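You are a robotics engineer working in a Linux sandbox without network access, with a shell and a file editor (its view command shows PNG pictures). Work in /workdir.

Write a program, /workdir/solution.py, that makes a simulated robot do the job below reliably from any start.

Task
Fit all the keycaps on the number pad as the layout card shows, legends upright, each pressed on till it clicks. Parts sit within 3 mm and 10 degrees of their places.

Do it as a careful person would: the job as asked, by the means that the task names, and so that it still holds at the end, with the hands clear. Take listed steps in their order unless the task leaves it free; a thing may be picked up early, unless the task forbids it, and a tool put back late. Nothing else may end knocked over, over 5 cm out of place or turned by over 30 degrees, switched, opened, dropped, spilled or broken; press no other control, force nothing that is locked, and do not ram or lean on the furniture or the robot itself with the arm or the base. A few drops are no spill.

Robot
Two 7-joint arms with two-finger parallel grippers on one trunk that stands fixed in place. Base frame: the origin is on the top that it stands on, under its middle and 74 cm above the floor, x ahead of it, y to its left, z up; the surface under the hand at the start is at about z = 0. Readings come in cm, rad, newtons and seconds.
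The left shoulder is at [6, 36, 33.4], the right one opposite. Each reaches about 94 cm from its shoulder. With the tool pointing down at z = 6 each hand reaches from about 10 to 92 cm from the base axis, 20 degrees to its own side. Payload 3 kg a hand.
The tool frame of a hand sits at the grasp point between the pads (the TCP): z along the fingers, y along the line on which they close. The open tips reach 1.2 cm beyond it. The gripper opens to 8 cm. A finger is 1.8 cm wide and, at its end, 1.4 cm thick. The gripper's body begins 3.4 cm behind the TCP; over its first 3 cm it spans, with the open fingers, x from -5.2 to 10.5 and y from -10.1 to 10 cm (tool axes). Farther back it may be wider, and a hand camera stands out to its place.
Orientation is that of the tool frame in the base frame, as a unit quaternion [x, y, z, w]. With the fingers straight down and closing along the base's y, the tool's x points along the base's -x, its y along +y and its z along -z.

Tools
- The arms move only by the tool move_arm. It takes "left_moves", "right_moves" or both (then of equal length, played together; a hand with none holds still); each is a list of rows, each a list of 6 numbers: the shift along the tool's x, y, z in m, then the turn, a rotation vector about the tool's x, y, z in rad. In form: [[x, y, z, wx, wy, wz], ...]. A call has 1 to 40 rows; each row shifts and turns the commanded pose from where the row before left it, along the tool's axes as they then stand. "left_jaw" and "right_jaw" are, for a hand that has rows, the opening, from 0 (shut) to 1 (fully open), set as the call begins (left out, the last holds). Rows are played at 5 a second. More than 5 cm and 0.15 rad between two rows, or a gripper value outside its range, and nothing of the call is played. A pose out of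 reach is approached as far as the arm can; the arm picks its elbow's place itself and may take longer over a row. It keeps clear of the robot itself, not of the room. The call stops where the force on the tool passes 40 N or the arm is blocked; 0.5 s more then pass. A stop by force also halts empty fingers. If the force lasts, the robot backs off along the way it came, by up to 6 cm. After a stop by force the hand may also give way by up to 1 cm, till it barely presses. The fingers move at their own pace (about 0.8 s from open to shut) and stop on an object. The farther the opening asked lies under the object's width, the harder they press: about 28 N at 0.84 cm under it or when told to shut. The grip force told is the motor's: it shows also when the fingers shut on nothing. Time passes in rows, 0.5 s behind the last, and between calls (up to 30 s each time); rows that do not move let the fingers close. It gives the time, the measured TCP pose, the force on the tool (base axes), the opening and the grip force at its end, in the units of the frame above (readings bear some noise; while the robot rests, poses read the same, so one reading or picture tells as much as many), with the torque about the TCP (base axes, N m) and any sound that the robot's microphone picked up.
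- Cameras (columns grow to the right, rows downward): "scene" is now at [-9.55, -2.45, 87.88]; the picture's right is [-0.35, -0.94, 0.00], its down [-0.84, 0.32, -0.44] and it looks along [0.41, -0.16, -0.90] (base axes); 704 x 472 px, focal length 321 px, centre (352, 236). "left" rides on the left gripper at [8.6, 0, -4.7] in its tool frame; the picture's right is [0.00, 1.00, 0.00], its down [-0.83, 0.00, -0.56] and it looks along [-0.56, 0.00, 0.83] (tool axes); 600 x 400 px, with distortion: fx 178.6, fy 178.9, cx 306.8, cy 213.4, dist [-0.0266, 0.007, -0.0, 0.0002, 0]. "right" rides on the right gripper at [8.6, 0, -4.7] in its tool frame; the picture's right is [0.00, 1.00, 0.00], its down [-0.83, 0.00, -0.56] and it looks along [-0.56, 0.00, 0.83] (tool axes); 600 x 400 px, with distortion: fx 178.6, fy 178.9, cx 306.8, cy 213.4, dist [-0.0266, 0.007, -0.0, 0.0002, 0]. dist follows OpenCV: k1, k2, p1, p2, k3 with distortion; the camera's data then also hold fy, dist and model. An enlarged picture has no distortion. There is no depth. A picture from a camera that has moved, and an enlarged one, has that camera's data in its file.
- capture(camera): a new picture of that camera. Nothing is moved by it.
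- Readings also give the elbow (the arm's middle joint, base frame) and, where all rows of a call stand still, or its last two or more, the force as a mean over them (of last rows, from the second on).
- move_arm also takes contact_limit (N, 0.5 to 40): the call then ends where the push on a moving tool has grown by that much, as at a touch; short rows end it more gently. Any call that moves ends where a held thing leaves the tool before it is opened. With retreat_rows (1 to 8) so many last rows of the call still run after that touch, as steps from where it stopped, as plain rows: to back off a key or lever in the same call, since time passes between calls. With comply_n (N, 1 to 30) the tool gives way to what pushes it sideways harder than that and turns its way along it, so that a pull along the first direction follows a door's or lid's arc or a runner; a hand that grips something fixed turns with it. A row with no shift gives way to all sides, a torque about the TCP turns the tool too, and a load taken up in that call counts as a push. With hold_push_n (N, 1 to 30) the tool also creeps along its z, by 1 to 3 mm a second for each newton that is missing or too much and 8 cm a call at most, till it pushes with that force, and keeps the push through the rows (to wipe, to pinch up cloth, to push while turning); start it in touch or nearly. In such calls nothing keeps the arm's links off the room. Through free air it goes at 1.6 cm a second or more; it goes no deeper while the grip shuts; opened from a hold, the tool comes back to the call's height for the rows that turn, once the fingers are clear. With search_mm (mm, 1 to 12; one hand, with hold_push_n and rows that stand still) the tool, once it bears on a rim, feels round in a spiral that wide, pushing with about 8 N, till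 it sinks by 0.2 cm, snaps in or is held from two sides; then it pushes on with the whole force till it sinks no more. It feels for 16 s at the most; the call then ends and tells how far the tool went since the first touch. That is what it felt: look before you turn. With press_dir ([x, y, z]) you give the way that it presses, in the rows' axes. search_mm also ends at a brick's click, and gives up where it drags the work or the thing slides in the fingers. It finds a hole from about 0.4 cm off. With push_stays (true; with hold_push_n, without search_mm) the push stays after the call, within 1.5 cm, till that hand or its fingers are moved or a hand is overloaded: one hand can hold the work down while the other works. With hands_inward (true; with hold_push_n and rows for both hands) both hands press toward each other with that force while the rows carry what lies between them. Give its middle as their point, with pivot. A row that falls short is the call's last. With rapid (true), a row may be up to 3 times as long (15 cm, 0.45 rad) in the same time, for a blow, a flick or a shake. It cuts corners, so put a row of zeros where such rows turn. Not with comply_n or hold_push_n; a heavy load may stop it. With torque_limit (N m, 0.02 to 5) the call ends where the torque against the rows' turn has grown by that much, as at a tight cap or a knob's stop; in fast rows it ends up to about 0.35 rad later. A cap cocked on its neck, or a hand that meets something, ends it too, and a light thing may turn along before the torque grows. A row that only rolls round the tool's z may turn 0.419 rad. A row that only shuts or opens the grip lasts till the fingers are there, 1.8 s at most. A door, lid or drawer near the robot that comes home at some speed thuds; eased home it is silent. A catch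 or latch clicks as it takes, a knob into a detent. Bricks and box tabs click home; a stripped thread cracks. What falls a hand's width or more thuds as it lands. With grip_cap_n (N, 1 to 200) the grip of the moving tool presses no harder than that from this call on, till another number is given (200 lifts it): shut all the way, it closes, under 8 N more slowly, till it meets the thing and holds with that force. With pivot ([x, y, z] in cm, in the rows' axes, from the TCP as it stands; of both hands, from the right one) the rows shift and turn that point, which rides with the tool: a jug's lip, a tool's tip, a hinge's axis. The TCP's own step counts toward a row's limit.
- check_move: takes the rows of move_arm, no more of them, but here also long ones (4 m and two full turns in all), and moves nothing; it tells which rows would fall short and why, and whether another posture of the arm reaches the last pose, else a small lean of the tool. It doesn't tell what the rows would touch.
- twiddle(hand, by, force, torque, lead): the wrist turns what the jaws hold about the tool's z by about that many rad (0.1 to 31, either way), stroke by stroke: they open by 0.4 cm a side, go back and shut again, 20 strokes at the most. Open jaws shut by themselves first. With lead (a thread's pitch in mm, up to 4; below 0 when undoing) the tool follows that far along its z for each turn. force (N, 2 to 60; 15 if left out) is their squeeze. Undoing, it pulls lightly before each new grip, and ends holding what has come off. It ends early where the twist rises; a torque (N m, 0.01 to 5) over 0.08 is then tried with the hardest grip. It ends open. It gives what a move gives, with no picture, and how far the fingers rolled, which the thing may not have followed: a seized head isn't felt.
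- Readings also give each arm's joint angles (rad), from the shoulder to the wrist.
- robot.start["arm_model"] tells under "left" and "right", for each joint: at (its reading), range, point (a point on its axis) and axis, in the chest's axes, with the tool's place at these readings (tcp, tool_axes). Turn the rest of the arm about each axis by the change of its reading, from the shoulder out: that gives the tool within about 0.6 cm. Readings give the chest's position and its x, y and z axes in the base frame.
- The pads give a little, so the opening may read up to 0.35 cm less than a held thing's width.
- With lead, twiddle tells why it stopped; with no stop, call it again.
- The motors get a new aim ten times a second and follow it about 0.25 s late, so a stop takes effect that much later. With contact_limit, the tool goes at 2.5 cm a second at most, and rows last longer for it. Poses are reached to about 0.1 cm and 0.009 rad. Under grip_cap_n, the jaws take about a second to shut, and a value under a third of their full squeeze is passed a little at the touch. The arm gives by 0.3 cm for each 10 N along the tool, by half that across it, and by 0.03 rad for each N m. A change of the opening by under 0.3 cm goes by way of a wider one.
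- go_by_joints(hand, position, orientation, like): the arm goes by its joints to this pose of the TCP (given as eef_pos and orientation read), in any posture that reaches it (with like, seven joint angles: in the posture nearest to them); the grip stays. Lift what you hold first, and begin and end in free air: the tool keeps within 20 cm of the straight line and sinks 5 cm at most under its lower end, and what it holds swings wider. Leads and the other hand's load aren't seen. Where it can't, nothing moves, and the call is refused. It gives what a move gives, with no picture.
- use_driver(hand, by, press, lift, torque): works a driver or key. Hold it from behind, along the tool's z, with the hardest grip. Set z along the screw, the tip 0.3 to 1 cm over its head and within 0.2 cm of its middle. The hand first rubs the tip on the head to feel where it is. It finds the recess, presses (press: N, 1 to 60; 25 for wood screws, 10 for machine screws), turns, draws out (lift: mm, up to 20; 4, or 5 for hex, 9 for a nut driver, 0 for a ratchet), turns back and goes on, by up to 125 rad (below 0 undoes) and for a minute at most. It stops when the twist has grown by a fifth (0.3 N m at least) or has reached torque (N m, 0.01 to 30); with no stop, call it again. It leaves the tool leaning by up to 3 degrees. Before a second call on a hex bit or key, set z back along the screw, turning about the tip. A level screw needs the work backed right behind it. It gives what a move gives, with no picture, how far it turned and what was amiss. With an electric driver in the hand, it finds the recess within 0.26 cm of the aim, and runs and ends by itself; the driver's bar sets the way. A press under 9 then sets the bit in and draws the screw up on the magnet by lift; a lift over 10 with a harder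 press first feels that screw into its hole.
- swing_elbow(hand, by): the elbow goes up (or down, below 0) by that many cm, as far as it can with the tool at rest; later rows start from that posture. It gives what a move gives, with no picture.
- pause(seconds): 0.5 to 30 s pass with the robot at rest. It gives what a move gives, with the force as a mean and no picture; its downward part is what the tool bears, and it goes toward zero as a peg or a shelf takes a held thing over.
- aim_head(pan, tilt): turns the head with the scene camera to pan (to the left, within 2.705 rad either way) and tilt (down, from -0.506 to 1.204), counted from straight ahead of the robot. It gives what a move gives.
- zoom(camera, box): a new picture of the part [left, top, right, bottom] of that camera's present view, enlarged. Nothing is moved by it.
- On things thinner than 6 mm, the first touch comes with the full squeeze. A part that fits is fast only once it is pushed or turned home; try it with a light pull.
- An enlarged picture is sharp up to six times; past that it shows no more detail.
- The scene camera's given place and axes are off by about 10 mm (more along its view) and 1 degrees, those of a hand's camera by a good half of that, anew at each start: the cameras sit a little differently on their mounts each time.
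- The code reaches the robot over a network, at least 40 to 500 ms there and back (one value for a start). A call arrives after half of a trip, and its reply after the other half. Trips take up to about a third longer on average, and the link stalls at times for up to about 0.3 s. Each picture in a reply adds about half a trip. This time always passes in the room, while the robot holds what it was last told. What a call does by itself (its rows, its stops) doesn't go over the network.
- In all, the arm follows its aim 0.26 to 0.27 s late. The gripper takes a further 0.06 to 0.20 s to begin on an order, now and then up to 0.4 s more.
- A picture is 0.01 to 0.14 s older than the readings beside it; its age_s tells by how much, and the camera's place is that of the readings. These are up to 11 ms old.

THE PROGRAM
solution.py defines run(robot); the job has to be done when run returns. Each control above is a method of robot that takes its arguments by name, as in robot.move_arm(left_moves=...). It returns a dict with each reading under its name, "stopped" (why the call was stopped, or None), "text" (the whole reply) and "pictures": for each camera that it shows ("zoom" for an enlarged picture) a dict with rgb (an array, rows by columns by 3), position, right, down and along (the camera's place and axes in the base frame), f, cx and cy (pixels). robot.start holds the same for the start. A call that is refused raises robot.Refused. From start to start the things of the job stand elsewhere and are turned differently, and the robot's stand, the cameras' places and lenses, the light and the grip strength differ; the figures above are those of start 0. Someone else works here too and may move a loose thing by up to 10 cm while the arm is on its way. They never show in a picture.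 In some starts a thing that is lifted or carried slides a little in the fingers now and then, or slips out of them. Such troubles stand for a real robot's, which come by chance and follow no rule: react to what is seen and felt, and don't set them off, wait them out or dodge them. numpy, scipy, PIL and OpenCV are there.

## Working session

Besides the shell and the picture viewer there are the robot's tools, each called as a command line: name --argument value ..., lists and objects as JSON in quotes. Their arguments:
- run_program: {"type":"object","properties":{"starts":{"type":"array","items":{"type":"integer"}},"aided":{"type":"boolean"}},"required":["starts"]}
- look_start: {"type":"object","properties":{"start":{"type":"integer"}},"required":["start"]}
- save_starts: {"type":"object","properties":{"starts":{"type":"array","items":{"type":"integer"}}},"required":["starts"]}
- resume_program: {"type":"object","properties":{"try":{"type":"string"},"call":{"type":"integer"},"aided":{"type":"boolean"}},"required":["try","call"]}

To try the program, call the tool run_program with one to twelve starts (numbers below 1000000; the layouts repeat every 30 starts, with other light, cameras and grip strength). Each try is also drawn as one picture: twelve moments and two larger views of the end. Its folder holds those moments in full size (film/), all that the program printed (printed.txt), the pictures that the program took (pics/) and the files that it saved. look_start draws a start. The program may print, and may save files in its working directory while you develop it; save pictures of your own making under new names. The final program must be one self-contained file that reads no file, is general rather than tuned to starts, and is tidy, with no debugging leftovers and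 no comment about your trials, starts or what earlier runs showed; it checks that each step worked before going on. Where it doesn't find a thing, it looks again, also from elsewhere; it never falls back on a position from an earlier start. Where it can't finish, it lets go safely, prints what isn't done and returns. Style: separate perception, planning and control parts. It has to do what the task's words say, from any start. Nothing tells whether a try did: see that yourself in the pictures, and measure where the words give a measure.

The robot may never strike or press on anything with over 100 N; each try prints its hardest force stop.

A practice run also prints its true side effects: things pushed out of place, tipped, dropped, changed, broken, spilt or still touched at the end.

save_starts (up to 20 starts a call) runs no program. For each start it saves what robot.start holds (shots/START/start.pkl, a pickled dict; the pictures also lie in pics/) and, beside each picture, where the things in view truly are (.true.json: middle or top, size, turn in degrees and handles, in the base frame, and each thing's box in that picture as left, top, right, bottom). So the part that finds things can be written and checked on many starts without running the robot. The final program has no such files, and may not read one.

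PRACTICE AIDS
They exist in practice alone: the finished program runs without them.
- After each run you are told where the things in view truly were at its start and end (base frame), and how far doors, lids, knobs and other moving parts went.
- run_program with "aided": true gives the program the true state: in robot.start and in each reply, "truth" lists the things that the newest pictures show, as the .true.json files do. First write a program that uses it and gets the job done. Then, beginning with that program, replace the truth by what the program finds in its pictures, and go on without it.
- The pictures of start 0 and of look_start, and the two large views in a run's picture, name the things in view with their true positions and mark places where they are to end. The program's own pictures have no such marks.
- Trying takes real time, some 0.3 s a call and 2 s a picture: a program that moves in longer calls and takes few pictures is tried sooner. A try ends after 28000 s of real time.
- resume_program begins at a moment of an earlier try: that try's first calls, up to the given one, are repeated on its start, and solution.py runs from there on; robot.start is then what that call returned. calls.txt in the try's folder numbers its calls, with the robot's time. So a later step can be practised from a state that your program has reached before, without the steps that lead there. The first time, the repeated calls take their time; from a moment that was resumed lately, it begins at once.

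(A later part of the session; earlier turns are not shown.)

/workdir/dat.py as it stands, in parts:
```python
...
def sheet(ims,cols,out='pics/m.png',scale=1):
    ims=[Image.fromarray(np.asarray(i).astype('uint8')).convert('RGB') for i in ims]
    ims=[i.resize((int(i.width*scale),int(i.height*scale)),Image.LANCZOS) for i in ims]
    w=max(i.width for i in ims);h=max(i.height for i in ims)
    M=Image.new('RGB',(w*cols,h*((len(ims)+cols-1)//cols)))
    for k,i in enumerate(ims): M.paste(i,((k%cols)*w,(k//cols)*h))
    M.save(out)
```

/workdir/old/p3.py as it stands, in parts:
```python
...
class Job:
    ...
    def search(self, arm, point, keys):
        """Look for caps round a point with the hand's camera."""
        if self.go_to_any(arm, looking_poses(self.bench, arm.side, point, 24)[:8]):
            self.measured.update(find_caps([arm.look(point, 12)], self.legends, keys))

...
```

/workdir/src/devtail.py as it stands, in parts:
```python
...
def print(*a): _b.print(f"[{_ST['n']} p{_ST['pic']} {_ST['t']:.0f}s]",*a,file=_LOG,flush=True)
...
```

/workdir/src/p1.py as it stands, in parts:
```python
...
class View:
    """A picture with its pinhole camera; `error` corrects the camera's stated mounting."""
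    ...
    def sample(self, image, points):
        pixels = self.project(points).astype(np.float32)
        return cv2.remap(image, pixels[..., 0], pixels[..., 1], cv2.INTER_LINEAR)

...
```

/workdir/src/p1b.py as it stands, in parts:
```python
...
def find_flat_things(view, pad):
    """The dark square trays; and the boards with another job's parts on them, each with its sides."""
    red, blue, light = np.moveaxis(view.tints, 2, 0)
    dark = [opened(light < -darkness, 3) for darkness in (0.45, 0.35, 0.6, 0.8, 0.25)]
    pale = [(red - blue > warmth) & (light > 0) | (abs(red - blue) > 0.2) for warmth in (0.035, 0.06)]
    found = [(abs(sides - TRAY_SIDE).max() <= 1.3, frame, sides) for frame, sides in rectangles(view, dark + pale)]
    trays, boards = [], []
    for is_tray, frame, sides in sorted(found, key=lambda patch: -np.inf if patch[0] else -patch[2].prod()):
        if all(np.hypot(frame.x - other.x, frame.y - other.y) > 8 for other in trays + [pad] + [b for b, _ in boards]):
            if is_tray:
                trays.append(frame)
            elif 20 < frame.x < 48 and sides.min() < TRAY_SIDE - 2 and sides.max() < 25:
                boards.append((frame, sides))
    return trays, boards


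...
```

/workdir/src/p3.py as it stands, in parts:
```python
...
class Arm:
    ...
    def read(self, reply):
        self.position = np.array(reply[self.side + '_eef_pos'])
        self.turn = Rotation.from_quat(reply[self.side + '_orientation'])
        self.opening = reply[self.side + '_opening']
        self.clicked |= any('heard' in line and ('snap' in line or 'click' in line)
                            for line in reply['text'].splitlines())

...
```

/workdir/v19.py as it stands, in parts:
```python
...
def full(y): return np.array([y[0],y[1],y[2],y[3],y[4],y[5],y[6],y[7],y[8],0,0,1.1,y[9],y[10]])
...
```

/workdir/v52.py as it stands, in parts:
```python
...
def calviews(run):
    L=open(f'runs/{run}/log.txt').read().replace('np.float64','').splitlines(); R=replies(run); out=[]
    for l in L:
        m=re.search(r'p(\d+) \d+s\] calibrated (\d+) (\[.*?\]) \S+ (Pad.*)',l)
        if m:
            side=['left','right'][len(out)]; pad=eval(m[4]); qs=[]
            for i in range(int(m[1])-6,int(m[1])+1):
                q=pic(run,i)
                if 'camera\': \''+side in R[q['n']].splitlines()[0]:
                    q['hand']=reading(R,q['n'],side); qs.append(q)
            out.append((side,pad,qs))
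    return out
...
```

View /workdir/pics/m.png

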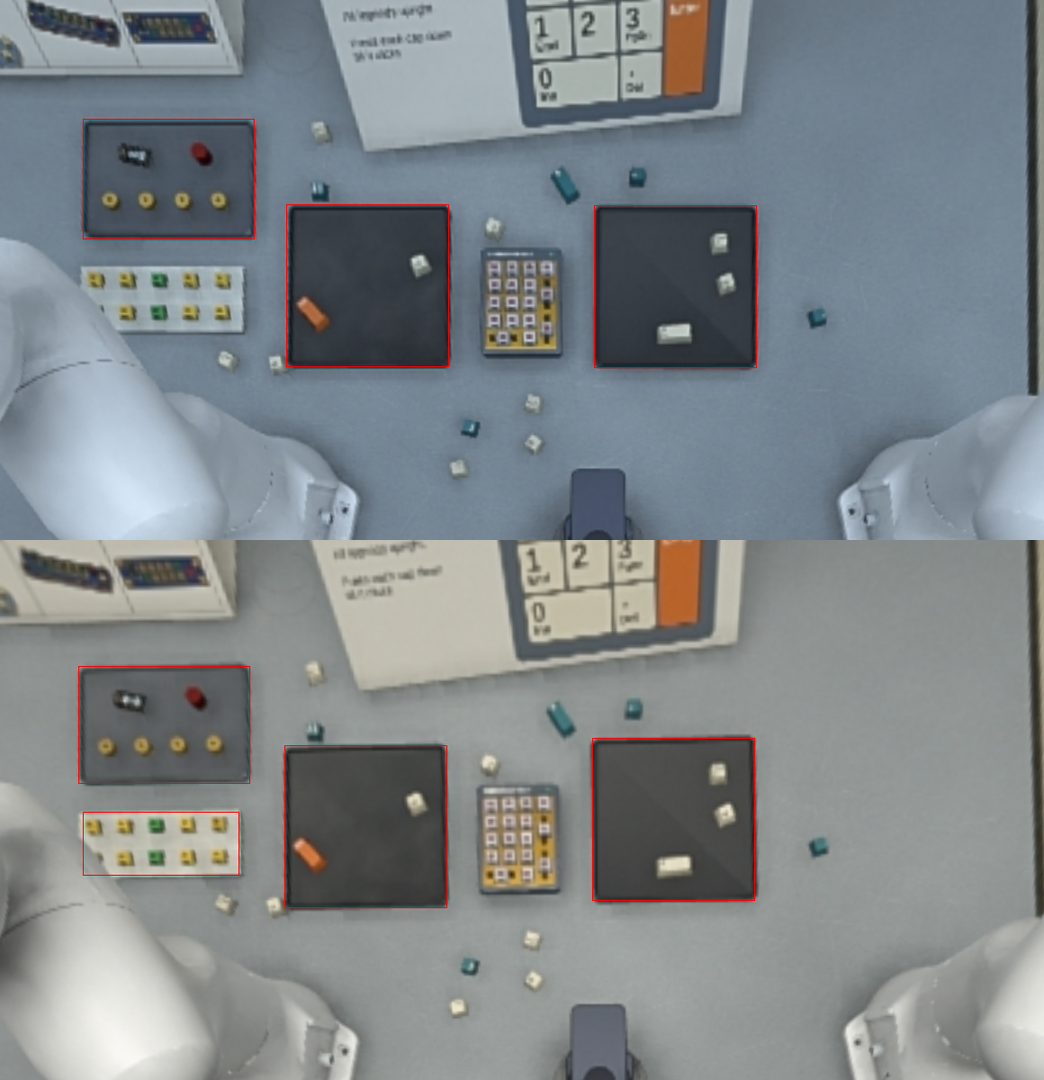

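```bash
cd /workdir; for f in runs/04[1-9]*/log.txt runs/050*/log.txt; do s=$(echo $f | sed 's/.*start\([0-9]*\).*/\1/'); l=$(grep -m1 "survey" $f | sed 's/.* \([0-9]*\) trays \([0-9]*\) boards \([0-9]*\).*/\1 \2 \3/'); echo "$((s%30)) $l"; done | sort -n | uniq -c | awk '{printf "%s:[%s %s %s]x%s  ", $2,$3,$4,$5,$1}'; echo; cat > v59.py <<'E'
from v52 import *
q=pic('050_start5111',3); v=View(q); red,blue,light=np.moveaxis(v.tints,2,0)
xs,ys=np.arange(50,10,-0.1),np.arange(66,26,-0.1); g=np.dstack([*np.meshgrid(xs,ys,indexing='ij'),np.full((len(xs),len(ys)),0.6)])
ims=[]
for a in (red-blue,red,blue,light):
    s=v.sample(np.ascontiguousarray(a),g); print([round(float(s[int((50-x)*10),int((66-y)*10)]),3) for x,y in((26.5,45),(26.5,52),(20,58),(15,52),(33,36.5),(18,38),(25,62))])
    ims.append(cv2.applyColorMap(np.uint8(np.clip(128+s*(200 if a is light else 800),0,255)),cv2.COLORMAP_JET)[...,::-1])
sheet(ims,4,scale=.8)
E
python3 v59.py
```

```text
0:[17 2 2]x2  0:[17 2 3]x2  1:[17 2 2]x2  2:[17 2 2]x2  3:[17 2 3]x2  4:[17 2 2]x2  5:[13 2 1]x1  5:[16 2 2]x1  6:[17 2 2]x2  7:[16 2 2]x2  8:[17 2 2]x1  8:[17 2 3]x2  9:[17 2 2]x2  10:[17 2 2]x1  10:[17 2 3]x1  11:[17 2 1]x2  11:[17 2 2]x2  12:[16 2 3]x2  13:[16 2 2]x1  13:[17 2 1]x2  13:[17 2 2]x2  14:[17 2 2]x3  15:[17 2 2]x3  16:[17 2 2]x2  17:[17 2 2]x2  18:[16 2 2]x2  19:[15 2 3]x1  19:[16 2 2]x1  20:[17 2 2]x4  21:[17 2 2]x2  22:[17 2 3]x1  22:[17 2 4]x1  23:[17 2 2]x2  24:[17 2 2]x2  25:[  ]x1  25:[17 2 2]x2  25:[17 2 3]x3  26:[17 2 2]x4  27:[17 2 3]x1  28:[17 2 2]x4  29:[17 2 2]x2  
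[0.211, 0.204, 0.072, 0.069, -0.001, -0.003, 0.08]
[0.072, 0.069, 0.045, 0.042, -0.004, -0.006, 0.039]
[-0.139, -0.135, -0.027, -0.027, -0.004, -0.003, -0.041]
[0.261, 0.226, 0.297, 0.395, 0.014, 0.026, 0.073]
```

View /workdir/pics/m.png

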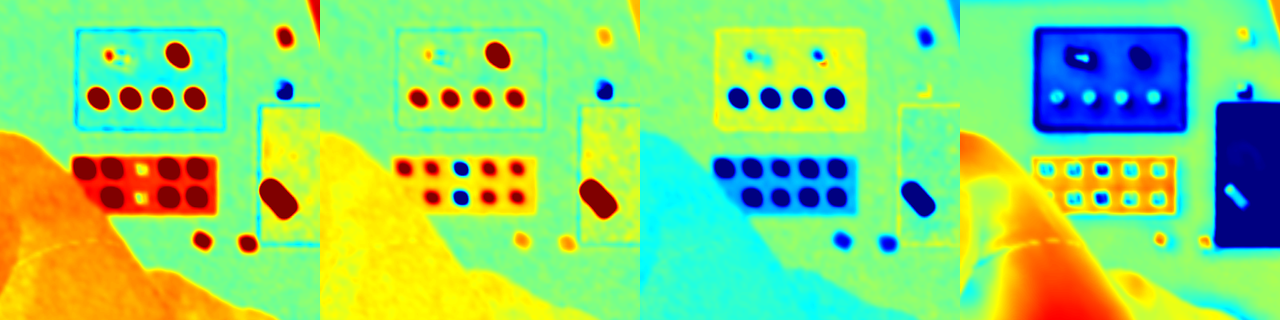

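```bash
cd /workdir; sed -i 's/for warmth in (0.035, 0.06)\]/for warmth in (0.035, 0.06, 0.09, 0.13)]/' src/p1b.py; cat > v60.py <<'E'
from v52 import *
seen=set(); out=[]
for run in sorted(os.listdir('runs')):
    if run[:3]<'036' or not os.path.exists(f'runs/{run}/log.txt'): continue
    s=int(run.split('start')[1]); t=open(f'runs/{run}/log.txt').read().replace('np.float64','')
    m=re.search(r'p(\d+) \d+s\] survey (Pad\(.*?yaw=.*?\))',t)
    if s in seen or not m: continue
    seen.add(s); wide=View(pic(run,int(m[1])-12)); trays,boards=find_flat_things(wide,eval(m[2]))
    y0=np.mean([t.y for t in trays])
    good=[b for b,sd in boards if b.y-y0>33 and 16<sd.max()<21]
    rest=[(round(b.x),round(b.y-y0),np.round(sd).tolist()) for b,sd in boards if b not in good]
    if len(good)!=2 or rest or len(trays)!=2: print(s,s%30,len(trays),[(round(b.x),round(b.y-y0)) for b in good],rest)
print(len(seen))
E
python3 v60.py
```

```text
14 14 2 [(43, 40)] [(29, 39, [15.0, 7.0])]
24 24 2 [(39, 40), (26, 41)] [(30, 59, [10.0, 9.0])]
27 27 2 [(42, 39), (29, 40)] [(46, -59, [6.0, 23.0])]
13 13 2 [(41, 42)] [(27, 38, [8.0, 7.0])]
3 3 2 [(41, 40), (28, 41)] [(46, -58, [4.0, 24.0])]
3006 6 2 [(41, 39)] [(28, 37, [13.0, 7.0])]
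3008 8 2 [(41, 41), (28, 42)] [(45, -59, [5.0, 25.0])]
3011 11 2 [(43, 40)] [(29, 39, [7.0, 14.0])]
3012 12 2 [(41, 39), (28, 40)] [(45, -58, [4.0, 25.0])]
3019 19 2 [(44, 40), (30, 40)] [(48, -59, [4.0, 20.0])]
3022 22 2 [(37, 40), (23, 40)] [(46, -60, [6.0, 24.0]), (48, -17, [7.0, 10.0])]
3023 23 2 [(44, 40)] [(30, 36, [8.0, 7.0])]
3025 25 2 [(45, 41), (31, 41)] [(47, -60, [21.0, 5.0])]
3042 12 2 [(42, 40), (29, 40)] [(47, -58, [2.0, 22.0])]
3013 13 2 [(38, 40)] [(26, 36, [8.0, 6.0])]
3055 25 2 [(42, 40), (28, 41)] [(46, -60, [8.0, 24.0])]
3060 0 2 [(38, 38), (26, 38)] [(45, -57, [7.0, 25.0])]
3085 25 2 [(42, 41), (28, 41)] [(45, -60, [7.0, 25.0])]
4023 3 2 [(42, 40), (29, 41)] [(47, -58, [3.0, 22.0])]
4025 5 2 [(42, 39)] []
4026 6 2 [(41, 38)] [(27, 36, [11.0, 8.0])]
4028 8 2 [(42, 41), (29, 42)] [(45, -60, [8.0, 25.0])]
4030 10 2 [(44, 40), (30, 40)] [(46, -64, [14.0, 24.0])]
4047 27 2 [(42, 39), (29, 40)] [(46, -58, [3.0, 24.0])]
4061 11 2 [(42, 39)] [(29, 38, [15.0, 6.0])]
4063 13 2 [(40, 41)] [(27, 39, [12.0, 7.0])]
4075 25 2 [(43, 40), (29, 41)] [(46, -60, [8.0, 24.0])]
5010 0 2 [(41, 39), (28, 40)] [(45, -59, [4.0, 25.0])]
5018 8 2 [(44, 41), (31, 42)] [(46, -59, [7.0, 24.0])]
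5022 12 2 [(42, 40), (29, 40)] [(47, -58, [22.0, 4.0])]
5023 13 2 [(42, 40)] []
5032 22 2 [(35, 39), (22, 39)] [(45, -17, [6.0, 9.0])]
5033 23 2 [(45, 40)] [(31, 40, [14.0, 7.0])]
5035 25 2 [(43, 41), (29, 41)] [(45, -60, [7.0, 25.0])]
5043 3 2 [(44, 41), (30, 41)] [(47, -58, [21.0, 3.0])]
5100 0 2 [(44, 39), (30, 40)] [(47, -59, [4.0, 21.0])]
5106 6 2 [(42, 40)] [(29, 38, [14.0, 7.0])]
5113 13 2 [(42, 41)] [(29, 39, [12.0, 8.0])]
95
```

```bash
cd /workdir; ls; wc -l src/*.py; cat build.sh src/build.sh 2>/dev/null
```

```text
__pycache__
an1.py
an2.py
build.sh
cal.pkl
dat.py
dev.py
geo1.py
geo2.py
guardD.npy
hl.sh
lay.py
lib0.py
lib1.py
mont.py
ob.pkl
old
pics
pl.py
plot.py
pv.py
rf.py
rp.py
runs
sh.sh
shots
sight.pkl
sm.py
solution.py
src
start0
v1.py
v10.py
v11.py
v12.py
v13.py
v14.py
v15.py
v16.py
v17.py
v18.py
v19.py
v2.py
v20.py
v21.py
v22.py
v23.py
v24.py
v25.py
v26.py
v27.py
v28.py
v29.py
v3.py
v30.py
v31.py
v32.py
v33.py
v34.py
v35.py
v36.py
v37.py
v38.py
v39.py
v4.py
v40.py
v41.py
v42.py
v43.py
v44.py
v45.py
v46.py
v47.py
v48.py
v49.py
v5.py
v50.py
v51.py
v52.py
v53.py
v54.py
v55.py
v56.py
v57.py
v58.py
v59.py
v6.py
v60.py
v7.py
v8.py
v9.py
x1.npy
    80 src/devtail.py
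    36 src/p0.py
   343 src/p1.py
   214 src/p1b.py
   122 src/p1c.py
   497 src/p2.py
   745 src/p3.py
    34 src/x1.py
    20 src/x2.py
    29 src/x3.py
    56 src/x4.py
    10 src/x5.py
    23 src/x6.py
    22 src/x7.py
    21 src/x8.py
    14 src/x9.py
  2266 total
cd /workdir; cat src/p0.py src/p1.py src/p1b.py src/p1c.py src/p2.py src/p3.py > solution.py
[ "$1" = dev ] && cat src/devtail.py >> solution.py
python3 -m py_compile solution.py && wc -l solution.py
```

```bash
cd /workdir; cat src/p3.py
```

```text
# ======================================================================================
# Control
# ======================================================================================

# An arm's way from over the work to behind the robot: its first joint's angle (rad) and its reach.
STATIONS = [(0.9, 45), (0, 45), (-1.1, 50), (-2.27, 58)]
# The robot's mast and columns hide these from the scene camera.
BLIND_SPOTS = np.array([(7.0, 0, 0), (18, 38, 0), (18, -38, 0)])
ATTEMPTS = 12  # for one cap, in one round of work
PATIENCE = 5  # after so many setbacks in a row, everything is found anew


class Setback(Exception):
    """A step did not work; the job goes on from what can be seen afterwards."""


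# A fit to a picture that shows nothing usable fails like any other step.
TROUBLES = Setback, ValueError, cv2.error


def zoom_box(view, point, radius):
    height, width = view.rgb.shape[:2]
    half = np.array([1.5, 1]) * radius * view.f / max((point - view.position) @ view.axes[:, 2], 1)
    half = np.minimum(half, [width / 2, height / 2])
    centre = np.clip(view.project(point), half, [width, height] - half)
    return [int(v) for v in np.r_[centre - half, centre + half]]


class Arm:
    """One arm with its gripper and camera."""

    def __init__(self, robot, side):
        self.robot, self.side = robot, side
        self.lens = robot.start['pictures'][side]
        self.camera_error = None
        self.held = None  # the cap between the fingers, in the tool's frame
        self.clicked = False
        self.parked = False
        self.pose = np.zeros(5)
        self.read(robot.start)
        self.resume()
        self.camera_place = self.turn.inv().apply(self.lens['position'] - self.position)

    def read(self, reply):
        self.position = np.array(reply[self.side + '_eef_pos'])
        self.turn = Rotation.from_quat(reply[self.side + '_orientation'])
        self.opening = reply[self.side + '_opening']
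        self.clicked |= any('heard' in line and ('snap' in line or 'click' in line)
                            for line in reply['text'].splitlines())

    def resume(self):
        """Take the measured pose for the commanded one."""
        y = self.turn.apply([0, 1, 0])
        yaw = np.degrees(np.arctan2(-y[0], y[1]))
        z = (spin(-yaw) * self.turn).apply([0, 0, 1])
        self.pose = np.r_[self.position, self.pose[3] + wrap(yaw - self.pose[3]), np.degrees(np.arctan2(-z[0], -z[2]))]
        self.aim = self.position, self.turn

    def at(self, part):
        return self.position + self.turn.apply(part)

    @property
    def cap(self):
        """The held cap in the base frame."""
        return Cap(self.held.key, self.at(self.held.position), self.turn * self.held.turn)

    def in_the_way(self):
        """Points round the fingers, and round the cap that they hold."""
        return np.vstack([self.at(finger_points(self.opening))] + ([self.cap.points] if self.held else []))

    def rows(self, poses, step, sweep):
        """Rows through the poses, each with the commanded pose that it leads to."""
        (position, turn), last, rows = self.aim, self.pose, []
        for pose in poses:
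            change = pose - last
            count = np.ceil(max(np.linalg.norm(change[:3]) / step, np.linalg.norm(change[3:]) / sweep))
            for between in np.linspace(last, pose, int(count) + 1)[1:]:
                shift = np.round(turn.inv().apply(between[:3] - position) / 100, 4)
                twist = np.round((turn.inv() * attitude(*between[3:])).as_rotvec(), 3)
                position, turn = position + 100 * turn.apply(shift), turn * Rotation.from_rotvec(twist)
                rows.append((np.r_[shift, twist].tolist(), (position, turn), between))
            last = pose
        return rows

    def reaches(self, poses):
        """How many of the poses the arm would get to, one after the other."""
        rows = [row for row, _, _ in self.rows(poses, 25, 50)]
        try:
            answer = self.robot.check_move(**{self.side + '_moves': rows})['text'] if rows else ''
        except self.robot.Refused:
            return 0
        if 'fall short' not in answer:
            return len(poses)
        first = int(re.search(r'\d+', answer + ' 0')[0])
        return sum(len(self.rows(poses[:count], 25, 50)) < first for count in range(1, len(poses)))

    def move(self, poses, step=4.5, opening=None, still=0, **options):
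        """Play the way through the poses; gives why it was stopped, or None."""
        rows = self.rows(poses, step, 7.5)
        rows += [([0.0] * 6, *(rows[-1][1:] if rows else (self.aim, self.pose)))] * still
        if opening is not None:
            options[self.side + '_jaw'] = float(opening) / 8
        for first in range(0, len(rows), 40):
            batch = rows[first:first + 40]
            try:
                reply = self.robot.move_arm(**{self.side + '_moves': [row for row, _, _ in batch]}, **options)
            except self.robot.Refused as refusal:
                raise Setback(f'a move was refused: {refusal}') from refusal
            self.read(reply)
            self.aim, self.pose = batch[-1][1:]
            if reply['stopped']:
                if 'contact_limit' not in options or 'measured' in reply['stopped']:
                    self.resume()
                return reply['stopped']
            if 'out of reach' in reply['text'] or np.linalg.norm(self.position - self.aim[0]) > 2:
                self.resume()
                break
        return None

    def travel(self, poses, step=4.5, **options):
        """Go through free air, and make sure of arriving."""
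        goal = poses[-1]
        for _ in range(3):
            stopped = self.move(poses, step, still=1, **options)
            if stopped:
                raise Setback(f'the {self.side} arm was {stopped}')
            gap = np.linalg.norm(self.position - goal[:3])
            if gap < 0.5 and (self.turn.inv() * attitude(*goal[3:])).magnitude() < 0.03:
                return
            if gap > 5 and len(poses) > 1:
                break
            self.resume()
            poses = [goal]
        raise Setback(f'the {self.side} arm fell short')

    def lower(self, by, force, step=0.1, slant=0):
        """Go down till something pushes back with that force; gives whether it did."""
        stopped = self.move([raised(self.pose, -by, slant)], step, contact_limit=force)
        if stopped:
            back = raised(self.pose, self.position[2] - self.pose[2], slant) - self.pose
            self.aim, self.pose = (self.aim[0] + back[:3], self.aim[1]), self.pose + back
        return bool(stopped)

    def settle(self, part, point, across, down, tries):
        """Creep till a part of the hand is that near to a point; gives whether it is."""
        for left in range(tries, -1, -1):
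            error = point - self.at(part)
            if np.hypot(*error[:2]) < across and abs(error[2]) < down:
                return True
            if left and self.move([self.pose + np.r_[0.6 * error, 0, 0]], 0.3):
                raise Setback('the hand was stopped at fine work')
        return False

    def set_fingers(self, opening):
        self.move([], opening=opening, still=3, grip_cap_n=8)

    def rise(self, level, step=4.5):
        """Go up to a level; where the robot holds the hand back, shift it away from the column or to the middle."""
        to_other_arm = np.linalg.norm(self.pose[:2] - SHOULDERS[self.side][:2] * [1, -1])
        for shift in (8 * (to_other_arm < 24 and self.pose[2] > 7), 2, 4, 6, 6):
            if self.pose[2] < level - 1:
                hemmed_in = self.pose[2] < 6 and post_gap(self.pose) < 2
                way = from_post(self.pose) if hemmed_in else (CENTRE - self.position)[:2]
                aside = self.pose + np.r_[shift * unit(way), 1.5, 0, 0]
                self.move([aside, raised(aside, level - aside[2])], step, still=1)
                self.resume()

    def swing(self, stations):
        """Swing the arm by its joints, high over everything, into a natural posture."""
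        self.rise(38)
        if self.position[2] < 12:
            raise Setback(f'the {self.side} hand could not be raised')
        for angle, reach in stations:
            bearing = -np.degrees(angle) * OUTWARD[self.side]
            pose = np.r_[SHOULDERS[self.side][:2] + spin(bearing).apply([reach, 0, 0])[:2], 40, bearing, 0]
            try:
                self.read(self.robot.go_by_joints(hand=self.side, position=pose[:3].tolist(),
                                                  orientation=attitude(*pose[3:]).as_quat().tolist(),
                                                  like=[angle, -0.1, 0, 2.0, 0, 1.2, 0]))
                self.pose = pose
                self.resume()
            except self.robot.Refused:
                self.travel([np.r_[pose[:3], wrist_yaw(self.side, pose, self.pose[3])[0], 0]])

    def look(self, point, radius):
        """An enlarged picture of what lies within the radius of a point."""
        eye = dict(self.lens, position=self.at(self.camera_place), right=self.turn.apply([0, 1, 0]),
                   down=self.turn.apply([-0.83, 0, -0.56]), along=self.turn.apply([-0.56, 0, 0.83]))
        box = zoom_box(View(eye, self.camera_error), point, radius)
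        return View(self.robot.zoom(camera=self.side, box=box)['pictures']['zoom'], self.camera_error)


class Job:
    """The whole job: survey, calibrate, then fit one cap after the other."""

    def __init__(self, robot):
        self.robot = robot
        self.arms = [Arm(robot, side) for side in SHOULDERS]
        self.scene_map = SceneMap()
        self.legends = None
        self.pad = None
        self.tents, self.trays, self.boards = [], [], []
        self.glimpsed = {}  # loose caps as the scene camera has them
        self.measured = {}  # loose caps as a hand's camera has them
        self.seated = set()
        self.areas, self.spots = [], []  # where to look, from high up and closely: (key or None for any, point)
        self.tried = {key: [] for key in KEYS}  # the hand poses tried for a cap, and how much round them that rules out
        self.attempts = dict.fromkeys(KEYS, 0)
        self.pressed = set()  # caps that have been pressed where they were found

    @property
    def bench(self):
        caps = {key: replace(cap, position=np.r_[self.scene_map(cap.position), cap.position[2]])
                for key, cap in self.glimpsed.items()}
        trays = [Frame(*self.scene_map([tray.x, tray.y]), tray.yaw) for tray in self.trays]
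        boards = [(Frame(*self.scene_map([board.x, board.y]), board.yaw), sides) for board, sides in self.boards]
        return Bench([self.scene_map(foot) for foot in self.tents], trays, boards, self.pad, self.seated,
                     {**caps, **self.measured})

    @property
    def missing(self):
        held = {arm.held.key for arm in self.arms if arm.held}
        return set(KEYS) - self.seated - held - set(self.glimpsed) - set(self.measured)

    def colours(self, keys):
        return {key: self.legends[key].colour for key in keys}

    def forget(self, key):
        self.glimpsed.pop(key, None)
        self.measured.pop(key, None)

    def note(self, key, point):
        """Remember where to look first, should that cap go missing."""
        self.spots.insert(0, (key, point))
        self.areas.insert(0, (key, point * [1, 1, 0]))

    # ---- getting about ---------------------------------------------------------------

    def park(self, arm):
        if not arm.parked:
            arm.swing(STATIONS)
            arm.parked = True

    def enter(self, arm):
        """Bring one arm over the work in a fresh posture, with the other out of its way."""
        for other in self.arms:
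            if other is not arm:
                self.park(other)
        stations = STATIONS[-2::-1] if arm.parked else STATIONS[:1]
        arm.parked = False
        arm.swing(stations)

    def find_route(self, arm, goal, then=()):
        """A way to the goal from which the arm can go on through further poses, or None."""
        if arm.in_the_way()[:, 2].min() < CLEAR_LEVEL - 0.8:
            raise Setback('the hand is too low to travel')
        for way in routes(self.bench, arm.pose, goal):
            reached = arm.reaches(way + list(then))
            if reached >= len(way):
                return way if reached == len(way) + len(then) else None
        return None

    def go_to_any(self, arm, poses, **options):
        """Go to the first of the poses that there is a way to; gives whether there was one."""
        for pose in poses:
            way = self.find_route(arm, pose)
            if way:
                arm.travel(way, **options)
                return True
        return False

    # ---- looking with the scene camera -----------------------------------------------

    def scene(self, pan=0.0, tilt=1.2):
        self.robot.aim_head(pan=pan, tilt=tilt)
        return View(self.robot.capture(camera='scene')['pictures']['scene'])

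    def scene_zoom(self, box):
        return View(self.robot.zoom(camera='scene', box=[int(v) for v in box])['pictures']['zoom'])

    def read_card(self):
        for pan, tilt in ((0, 1.2), (0, 0.9), (0.4, 0.9), (-0.4, 0.9)):
            wide = self.scene(pan, tilt)
            box = find_chart(wide)
            if box is not None:
                wider = np.array(box) + np.array([-1, 0, 1, 0]) * (box[2] - box[0]) / 3
                self.legends = read_chart(self.scene_zoom(np.clip(wider, 0, wide.rgb.shape[1::-1] * 2)))
                if self.legends:
                    return
        raise Setback('the layout card could not be read')

    def survey(self, pan):
        """Look the work top over with both arms out of the picture; gives the pad as seen."""
        for arm in self.arms:
            self.park(arm)
        wide = self.scene(pan)
        self.tents = find_tents(wide) or self.tents
        tiles = [self.scene_zoom(zoom_box(wide, np.array([x, y, 1.0]), 12))
                 for x in (9, 28, 47) for y in (36, 12, -12, -36)]
        pad = find_pad(tiles, self.colours(self.seated), (5, 48, -35, 35))
        if pad is None or not self.tents:
            raise Setback('the pad and the card were not both seen')
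        trays, boards = find_flat_things(wide, pad)
        self.trays, self.boards = max(trays, self.trays, key=len), max(boards, self.boards, key=len)
        self.pad = Pad(*self.scene_map([pad.x, pad.y]), pad.yaw)
        self.glimpsed, self.measured = find_caps(tiles, self.legends, set(KEYS) - self.seated), {}
        self.areas, self.spots = [], []
        if self.missing:
            known = [pad.points] + [cap.points for cap in self.glimpsed.values()]
            odd = [np.r_[self.scene_map(spot), 0] for tile in tiles
                   for spot in odd_spots(tile, set(self.colours(self.missing).values()), known)]
            odd = sorted(filter(self.bench.open_ground, odd), key=lambda spot: np.linalg.norm(spot - CENTRE))
< truncated lines 314-414 >
...ds, key=lambda find: find[0])[1] if finds else None

    def on_floor(self, cap):
        """An upright cap fitted anew, at the level of what it stands on."""
        return fit_cap(replace(cap, position=np.r_[cap.position[:2], self.bench.floor(cap.position)]))[0]

    def sight(self, arm, cap):
        """The exact pose of an upright cap, from close above it."""
        key = cap.key
        found = find_caps([arm.look(cap.middle, 3.5 + cap_size(key).sum() / 2)], self.legends, [key]).get(key)
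        if found is None:
            self.forget(key)
            self.areas.insert(0, (key, cap.position))
            raise Setback('the cap is not where it was seen')
        found = self.on_floor(found)
        if key in self.glimpsed:
            self.scene_map.learn(self.glimpsed.pop(key).position, found.position)
        self.measured[key] = found
        if np.linalg.norm(found.position - cap.position) > 2 or abs(wrap(found.yaw - cap.yaw)) > 10:
            raise Setback('the cap has been moved')
        return found

    # ---- handling a cap --------------------------------------------------------------

    def descend(self, arm, cap, grip, way):
        """Go to the cap and lower the open fingers round it; gives the cap as last seen."""
        self.attempts[cap.key] += 1
        arm.travel(way, opening=grip.opening)
        if grip.sights(arm.side, cap):
            cap = self.sight(arm, cap)
        take = grip.pose(arm.side, cap)
        if self.bench.shortfall(take, [grip.opening], cap.key, grip.slant) > 0.15:
            raise Setback('there is no room for the fingers')
        point = parts_at(take, grip.part)
        start = raised(take, cap.points[:, 2].max() + 0.7 - point[2], grip.slant)
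        arm.travel([start], 1.0)
        arm.settle(grip.part, parts_at(start, grip.part), 0.12, 0.3, 3)
        self.forget(cap.key)
        self.note(cap.key, parts_at(take, grip.part * [1, 0.5, 1]))
        self.pressed.discard(cap.key)
        if arm.lower(arm.at(grip.part)[2] - point[2], 5, 0.2, grip.slant) and arm.at(grip.part)[2] > point[2] + 0.15:
            arm.move([start], 1.0)
            raise Setback('a finger met something')
        arm.settle(grip.part, point, 0.15, 0.05, 4)
        return cap

    def pick(self, arm, cap, grip, way):
        """Go to the cap, grip it and lift it."""
        cap = self.descend(arm, cap, grip, way)
        arm.set_fingers(0)
        clear = raised(arm.pose, 1.2, grip.slant)
        if not grip.holds(arm.opening):
            arm.set_fingers(arm.opening + FINGER_PLAY)
            arm.move([clear], 1.0)
            raise Setback('the fingers did not close on the cap as planned')
        arm.held = in_hand(cap, arm.position, arm.turn)
        arm.travel([clear, carrying_pose(clear, arm.held)], 1.0)
        if arm.opening < EMPTY:
            raise Setback('the cap did not come along')

    def push(self, arm, cap, grip, way):
        """Go to the cap, and push it with one closing finger."""
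        self.descend(arm, cap, grip, way)
        arm.set_fingers(grip.width + 0.3)
        arm.move([raised(arm.pose, 1.5, grip.slant)], 0.4)

    def release(self, arm):
        """Open the fingers a little, and draw them up clear of the cap."""
        arm.set_fingers(arm.opening + FINGER_PLAY)
        self.note(arm.held.key, arm.cap.middle)
        arm.held = None
        arm.move([raised(arm.pose, 0.7)], 0.2)
        arm.travel([hover_pose(arm.pose)], 1.5)

    def put_down(self, arm, skip=0):
        """Set the held cap on a free spot, passing over so many of the best."""
        for pose in laying_poses(self.bench, arm.side, arm.held, arm.opening, arm.pose)[skip:skip + 12]:
            way = self.find_route(arm, carrying_pose(pose, arm.held), [pose])
            if way:
                arm.travel(way, 3.0)
                arm.travel([raised(pose, 1.0)], 1.0)
                arm.lower(arm.position[2] - pose[2] + 0.05, 3)
                self.release(arm)
                return
        raise Setback('there is no place to put the cap down')

    def over_stem(self, arm, grip, level):
        """The hand's pose that holds the cap over its stem, with its base at a level."""
        cap = self.pad.cap(arm.held.key, level)
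        return for_arm(arm.side, pose_at(cap.position, cap.yaw + grip.twist, grip.pitch, arm.held.position))

    def hover(self, arm, grip):
        """Bring the held cap over its stem, and make sure of the hold, the pad and the stem."""
        key = arm.held.key
        for _ in range(4):
            if not self.go_to_any(arm, [stem_outlook(self.over_stem(arm, grip, RESTING_LEVEL), key)], step=3):
                raise Setback('there is no way to the pad')
            if arm.opening < grip.width - 0.12:
                raise Setback('the cap has slid in the fingers')
            stem = self.pad.place(KEY_XY[key], STEM_LEVEL)
            pad, seen = track_pad(arm.look(stem, 5), self.pad, self.seated, self.legends, arm.in_the_way())
            if pad is None:
                self.look_over_pad(arm)
                continue
            self.pad = pad
            if key not in seen and self.missing:
                self.spots.append((None, stem))
                raise Setback('the stem is covered')
            if np.linalg.norm(pad.place(KEY_XY[key], STEM_LEVEL) - stem) < 0.4:
                return
        raise Setback('the pad does not lie still')

    def lay_on_stem(self, arm, grip):
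        base, above = arm.held.position, self.pad.cap(arm.held.key, SEATED_TOP + 0.25).position
        # The fingertips may push the seated neighbours down, but not to the end of their travel.
        level = max(RESTING_LEVEL + 0.03, PRESSED_TOP + 0.11 + arm.at(base)[2] - arm.at(grip.part)[2])
        arm.move([self.over_stem(arm, grip, above[2])], 0.7)
        for tries_left in (2, 1, 0):
            arm.settle(base, above, 0.05, 0.2, 6)
            if arm.lower(arm.at(base)[2] - level, 4) and arm.at(base)[2] > level + 0.2:
                self.spots.append((None, above))
                raise Setback('something lies in the way on the pad')
            if arm.settle(base, np.r_[above[:2], level], 0.07, 0.1, 3) or not tries_left:
                break
            above[2] = level + 0.5
            arm.move([raised(arm.pose, 0.5)], 0.3)
        self.release(arm)

    def press(self, arm, key):
        """From above a cap that lies on its stem, press it home with the shut fingers."""
        cap = self.pad.cap(key, RESTING_LEVEL)
        if not shows_cap(arm.look(cap.middle, 3.5), cap, self.legends):
            raise Setback('the cap does not lie right on its stem')
        start = cap.place([0, 0, CAP_HEIGHT + 0.4])
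        arm.set_fingers(0)
        arm.move([pose_at(start, *arm.pose[3:], PRESS)], 1.0)
        arm.settle(PRESS, start, 0.12, 0.2, 3)
        arm.clicked = False
        for force in (5, 7, 9):
            arm.lower(arm.at(PRESS)[2] - PRESSED_TOP + 0.35, force, 0.06)
            level = arm.at(PRESS)[2]
            if arm.clicked or level > PRESSED_TOP + 0.27:
                break
        arm.move([raised(arm.pose, 0.8)], 0.2)
        arm.travel([drawn_back(raised(arm.pose, 1.5), 0)], 1.5)
        if not arm.clicked and level > PRESSED_TOP + 0.06:
            raise Setback('the cap did not go home')
        self.seated.add(key)

    def let_go(self, arm):
        """Get rid of a held cap: on a free spot, or else gently on what lies below."""
        with suppress(*TROUBLES):
            arm.move([carrying_pose(arm.pose, arm.held)], 1.0, still=4)
        for skip in (0, 6, 18):
            with suppress(*TROUBLES):
                if arm.held and arm.opening > EMPTY:
                    if skip:
                        self.enter(arm)
                    self.put_down(arm, skip)
        if arm.held and arm.opening > EMPTY:
            arm.lower(arm.cap.points[:, 2].min(), 3, 0.3)
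        if arm.held:
            self.areas.insert(0, (arm.held.key, arm.cap.position * [1, 1, 0]))
            arm.held = None
            arm.set_fingers(arm.opening + FINGER_PLAY)

    # ---- the steps; each gives whether the arm had a way to do it --------------------

    def seat(self, arm, cap, grip):
        take, put = grip.pose(arm.side, cap), grip.pose(arm.side, self.pad.cap(cap.key))
        above = raised(take, CLEAR_LEVEL)
        onward = next(routes(self.bench, above, stem_outlook(put, cap.key)), None)
        way = onward and self.find_route(arm, grip.outlook(take), [take, above, *onward, raised(put, -0.5)])
        if way:
            self.pick(arm, cap, grip, way)
            self.hover(arm, grip)
            self.lay_on_stem(arm, grip)
            self.press(arm, cap.key)
        return bool(way)

    def fetch(self, arm, cap, grip):
        take = grip.pose(arm.side, cap)
        clear = raised(take, 1.2, grip.slant)
        way = self.find_route(arm, grip.outlook(take), [clear, take, clear, lifted(clear, CLEAR_LEVEL - 1)])
        if way and grip.pushes:
            self.push(arm, cap, grip, way)
        elif way:
            self.pick(arm, cap, grip, way)
            self.put_down(arm)
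        if way:
            self.enter(arm)
        return bool(way)

    def finish(self, arm, cap, pose):
        if not self.go_to_any(arm, [pose], opening=2.2):
            return False
        self.pressed.add(cap.key)
        self.forget(cap.key)
        self.note(cap.key, cap.middle)
        self.press(arm, cap.key)
        return True

    # ---- the order of work -----------------------------------------------------------

    def options(self):
        """What can be done next, the most pressing first: (step, arm, cap, its argument, the hand's pose)."""
        bench = self.bench
        caps = [cap for key, cap in bench.caps.items() if self.attempts[key] < ATTEMPTS]
        on_pad = [cap for cap in caps if bench.height(cap.points, cap.key).max() > 1.5 and not cap.sighting]
        resting = [cap for cap in on_pad if cap.key not in self.pressed
                   and np.linalg.norm(cap.middle - self.pad.cap(cap.key, RESTING_LEVEL).middle) < 0.35]

        def ranked(step, caps, ways):
            options = [(cost + 2.5 * arm.parked, step, arm, cap, way) for cap in caps for arm in self.arms
                       for cost, way in ways(bench, arm.side, cap)]
            return [option[1:] for option in cheapest_first(options)]

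        yield from ranked(self.finish, resting, pressing_poses)
        for cap in on_pad:
            yield from ranked(self.fetch, [cap], fetching_grips)
        yield from ranked(self.seat, [cap for cap in caps if cap.sighting], seating_grips)
        for cap in sorted(caps, key=lambda cap: np.linalg.norm(cap.middle - CENTRE)):
            if cap.key in self.measured:
                yield from ranked(self.fetch, [cap], fetching_grips)

    def untried(self, arm, cap, pose):
        return not any(side == arm.side and (abs(pose - other) < share * np.array([1, 1, 0.3, 7, 3])).all()
                       for side, other, share in self.tried[cap.key])

    def step(self):
        """Do the next thing; gives whether there was any."""
        wanted = self.missing and self.missing | {None}
        self.areas, self.spots = ([lead for lead in leads if lead[0] in wanted] for leads in (self.areas, self.spots))
        if self.spots:
            self.inspect(self.spots.pop(0)[1])
            return True
        if self.areas:
            self.scan(*self.areas.pop(0))
            return True
        for step, arm, cap, way in self.options():
            pose = way.pose(arm.side, cap) if isinstance(way, Grip) else way
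            if self.untried(arm, cap, pose):
                if arm.parked:
                    self.enter(arm)
                    return True
                self.tried[cap.key].append((arm.side, pose, 1.0))
                if step(arm, cap, way):
                    return True
                self.tried[cap.key][-1] = arm.side, pose, 0.15
        for key in list(self.glimpsed)[:1]:
            self.note(key, self.bench.caps[key].middle)
            self.forget(key)
        return bool(self.spots)

    def recover(self):
        """After a setback: empty the working hand, and bring its arm into a fresh posture."""
        for arm in self.arms:
            if not arm.parked:
                with suppress(*TROUBLES):
                    if arm.held:
                        self.let_go(arm)
                    arm.rise(8, 1.0)
                    self.enter(arm)

    def take_stock(self):
        """Find everything anew."""
        self.survey(0)
        self.look_over_pad(self.arm_over(self.pad.place([0, 0], STEM_LEVEL), 16))
        self.spots.append((None, self.pad.place([0, 0], STEM_LEVEL)))

    def work(self):
        """Go on step by step, as long as there is anything to do."""
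        setbacks = 0
        for _ in range(400):
            done = len(self.seated)
            try:
                if setbacks >= PATIENCE:
                    setbacks = 0
                    self.take_stock()
                if not self.step():
                    return
            except TROUBLES:
                setbacks += 1
                self.recover()
            if len(self.seated) > done:
                setbacks = 0

    def prepare(self):
        for arm in self.arms:
            arm.rise(38)
        for arm in sorted(self.arms, key=lambda arm: -arm.position[1] * OUTWARD[arm.side]):
            arm.swing(STATIONS[1:])
            arm.parked = True
        self.read_card()
        for pan, tolerance in ((0, 4), (0.2, 5), (-0.2, 7)):
            with suppress(*TROUBLES):
                seen = self.survey(pan).place([0, 0], 0)
                for arm in self.arms:
                    self.calibrate(arm)
                if np.linalg.norm(seen - self.pad.place([0, 0], 0)) < tolerance:
                    self.scene_map.learn(seen, self.pad.place([0, 0], 0))
                    return
        raise Setback('the hand cameras could not be set against the pad')

    def do(self):
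        self.prepare()
        self.work()
        for _ in range(3):
            if len(self.seated) < len(KEYS):
                with suppress(*TROUBLES):
                    self.take_stock()
                self.tried, self.attempts = {key: [] for key in KEYS}, dict.fromkeys(KEYS, 0)
                self.work()
        self.seated &= set(self.look_over_pad(self.arm_over(self.pad.place([0, 0], STEM_LEVEL), 16)))

    def clear_away(self):
        for arm in self.arms:
            with suppress(*TROUBLES):
                if arm.held:
                    self.let_go(arm)
                arm.rise(38)


def run(robot):
    job = Job(robot)
    try:
        job.do()
    except (*TROUBLES, robot.Refused) as trouble:
        print(f'Stopped: {trouble}.')
    job.clear_away()
    left = [f'row {GRID[key][1] + 1}, column {GRID[key][0] + 1}' for key in KEYS if key not in job.seated]
    print('Not done: the caps in ' + '; '.join(left) if left else 'All the caps are fitted.')
```

```bash
cd /workdir; sed -n 312,418p src/p3.py
```

```text
                   for spot in odd_spots(tile, set(self.colours(self.missing).values()), known)]
            odd = sorted(filter(self.bench.open_ground, odd), key=lambda spot: np.linalg.norm(spot - CENTRE))
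            self.areas = [(None, point) for point in spread_out([BLIND_SPOTS[0], *odd, *BLIND_SPOTS[1:]], 8)]
        return pad

    # ---- looking with a hand's camera ------------------------------------------------

    def calibrate(self, arm):
        """Learn how the hand's camera sits, from the pad's stems seen from all round."""
        self.enter(arm)
        sightings, hands = [], []
        for group in calibration_poses(self.bench, arm.side):
            if self.go_to_any(arm, group, opening=2.2):
                view = arm.look(self.pad.place([0, 0], STEM_LEVEL), 8.5)
                hands.append((view.picture['position'] - arm.position, arm.turn))
                pad, stems = name_stems(view, self.pad)
                if len(stems) >= 10:
                    self.pad = pad
                    sightings.append((view, stems))
        if len(sightings) < 4:
            raise Setback(f'the {arm.side} camera saw the pad from too few sides')
        error, pad, misfit = calibrate(sightings, self.pad, base_shift(hands))
        if misfit > 0.025:
            raise Setback(f'the {arm.side} camera could not be calibrated')
        arm.camera_error, self.pad = error, pad

    def look_over_pad(self, arm):
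        """Find the pad anew from above; gives the keys whose stems or seated caps show."""
        centre = self.pad.place([0, 0], STEM_LEVEL)
        for height, radius in ((16, 8), (26, 17)):
            if self.go_to_any(arm, overhead_poses(self.bench, arm.side, centre, height, arm.pose), step=3):
                view = arm.look(centre, radius)
                pad = find_pad([view], self.colours(self.seated), round_about(self.pad, radius - 4))
                for _ in range(2):
                    if pad is not None:
                        pad, seen = track_pad(view, pad, self.seated, self.legends, arm.in_the_way())
                if pad is not None:
                    self.pad = pad
                    return seen
        raise Setback('the pad was not found')

    def arm_over(self, point, height):
        """Bring a hand's camera over a point; gives that arm."""
        for arm in sorted(self.arms, key=lambda arm: arm.parked):
            poses = overhead_poses(self.bench, arm.side, point, height, arm.pose)
            if poses and arm.parked:
                self.enter(arm)
            if self.go_to_any(arm, poses):
                return arm
        raise Setback('neither arm gets over the place')

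    def scan(self, key, point):
        """Look an area over for spots where a missing cap may lie."""
        arm, bench = self.arm_over(point, 24), self.bench
        known = [self.pad.points, arm.in_the_way()] + [cap.points for cap in bench.caps.values()]
        spots = odd_spots(arm.look(point, 15), set(self.colours(self.missing).values()), known)
        spots = sorted(filter(bench.open_ground, spots), key=lambda spot: np.linalg.norm(spot - point))[:4]
        if np.linalg.norm(self.pad.place([0, 0], 0) - point) < 20:
            spots.append(self.pad.place([0, 0], STEM_LEVEL))
        self.spots += [(key, spot) for spot in spots]

    def inspect(self, point):
        """Find the missing caps that lie at a spot, from above and then from one side after the other."""
        reach = 7 if self.bench.over('pad', point) else 2
        arm = self.arm_over(point, 16)
        views = [arm.look(point, reach + 2)]
        if self.spot_upright(views[0]):
            return
        for bearing in range(0, 360, 90):
            eyes = [spin(bearing + aside).apply([7.5, 0, 15]) for aside in (0, 30, -30)]
            if self.go_to_any(arm, looking_poses(self.bench, arm.side, point, eyes, arm.pose)[:4]):
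                views.append(arm.look(point, reach + 2))
                if self.spot_upright(views[-1]):
                    return
        while len(views) > 1 and self.missing:
            stray = self.recognise(views, point, reach)
            if stray is None:
                return
            self.measured[stray.key] = stray

    def spot_upright(self, view):
        """Note the missing caps that stand upright beside the pad in a view; gives whether there were any."""
        upright = [self.on_floor(cap) for cap in find_caps([view], self.legends, self.missing).values()
                   if self.bench.height(cap.points).max() < 1.5]
        self.measured.update({cap.key: cap for cap in upright})
        return bool(upright)

    def recognise(self, views, point, reach):
        """The missing cap that fits the views best, if any does; of like caps, that with the nearest stem."""
        bench, kinds, finds = self.bench, {}, []
        marks = [(view, uncovered(view, self.pad, self.seated, self.legends)) for view in views]

        def free(points):
            return bench.free(points) & ~np.any([hides(view, seen, points) for view, seen in marks], 0)

        for key in self.missing:
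            kinds.setdefault((self.legends[key].colour, *cap_size(key)), []).append(key)
        for (colour, *_), keys in kinds.items():
            cap, misfit = find_stray(views, keys[0], colour, bench.places_round(point, reach), free)
            if misfit < STRAY_MISFIT:
                key = min(keys, key=lambda key: np.linalg.norm(self.pad.cap(key).middle - cap.middle))
                finds.append((misfit, replace(cap, key=key)))
        return min(finds, key=lambda find: find[0])[1] if finds else None

    def on_floor(self, cap):
        """An upright cap fitted anew, at the level of what it stands on."""
        return fit_cap(replace(cap, position=np.r_[cap.position[:2], self.bench.floor(cap.position)]))[0]
```

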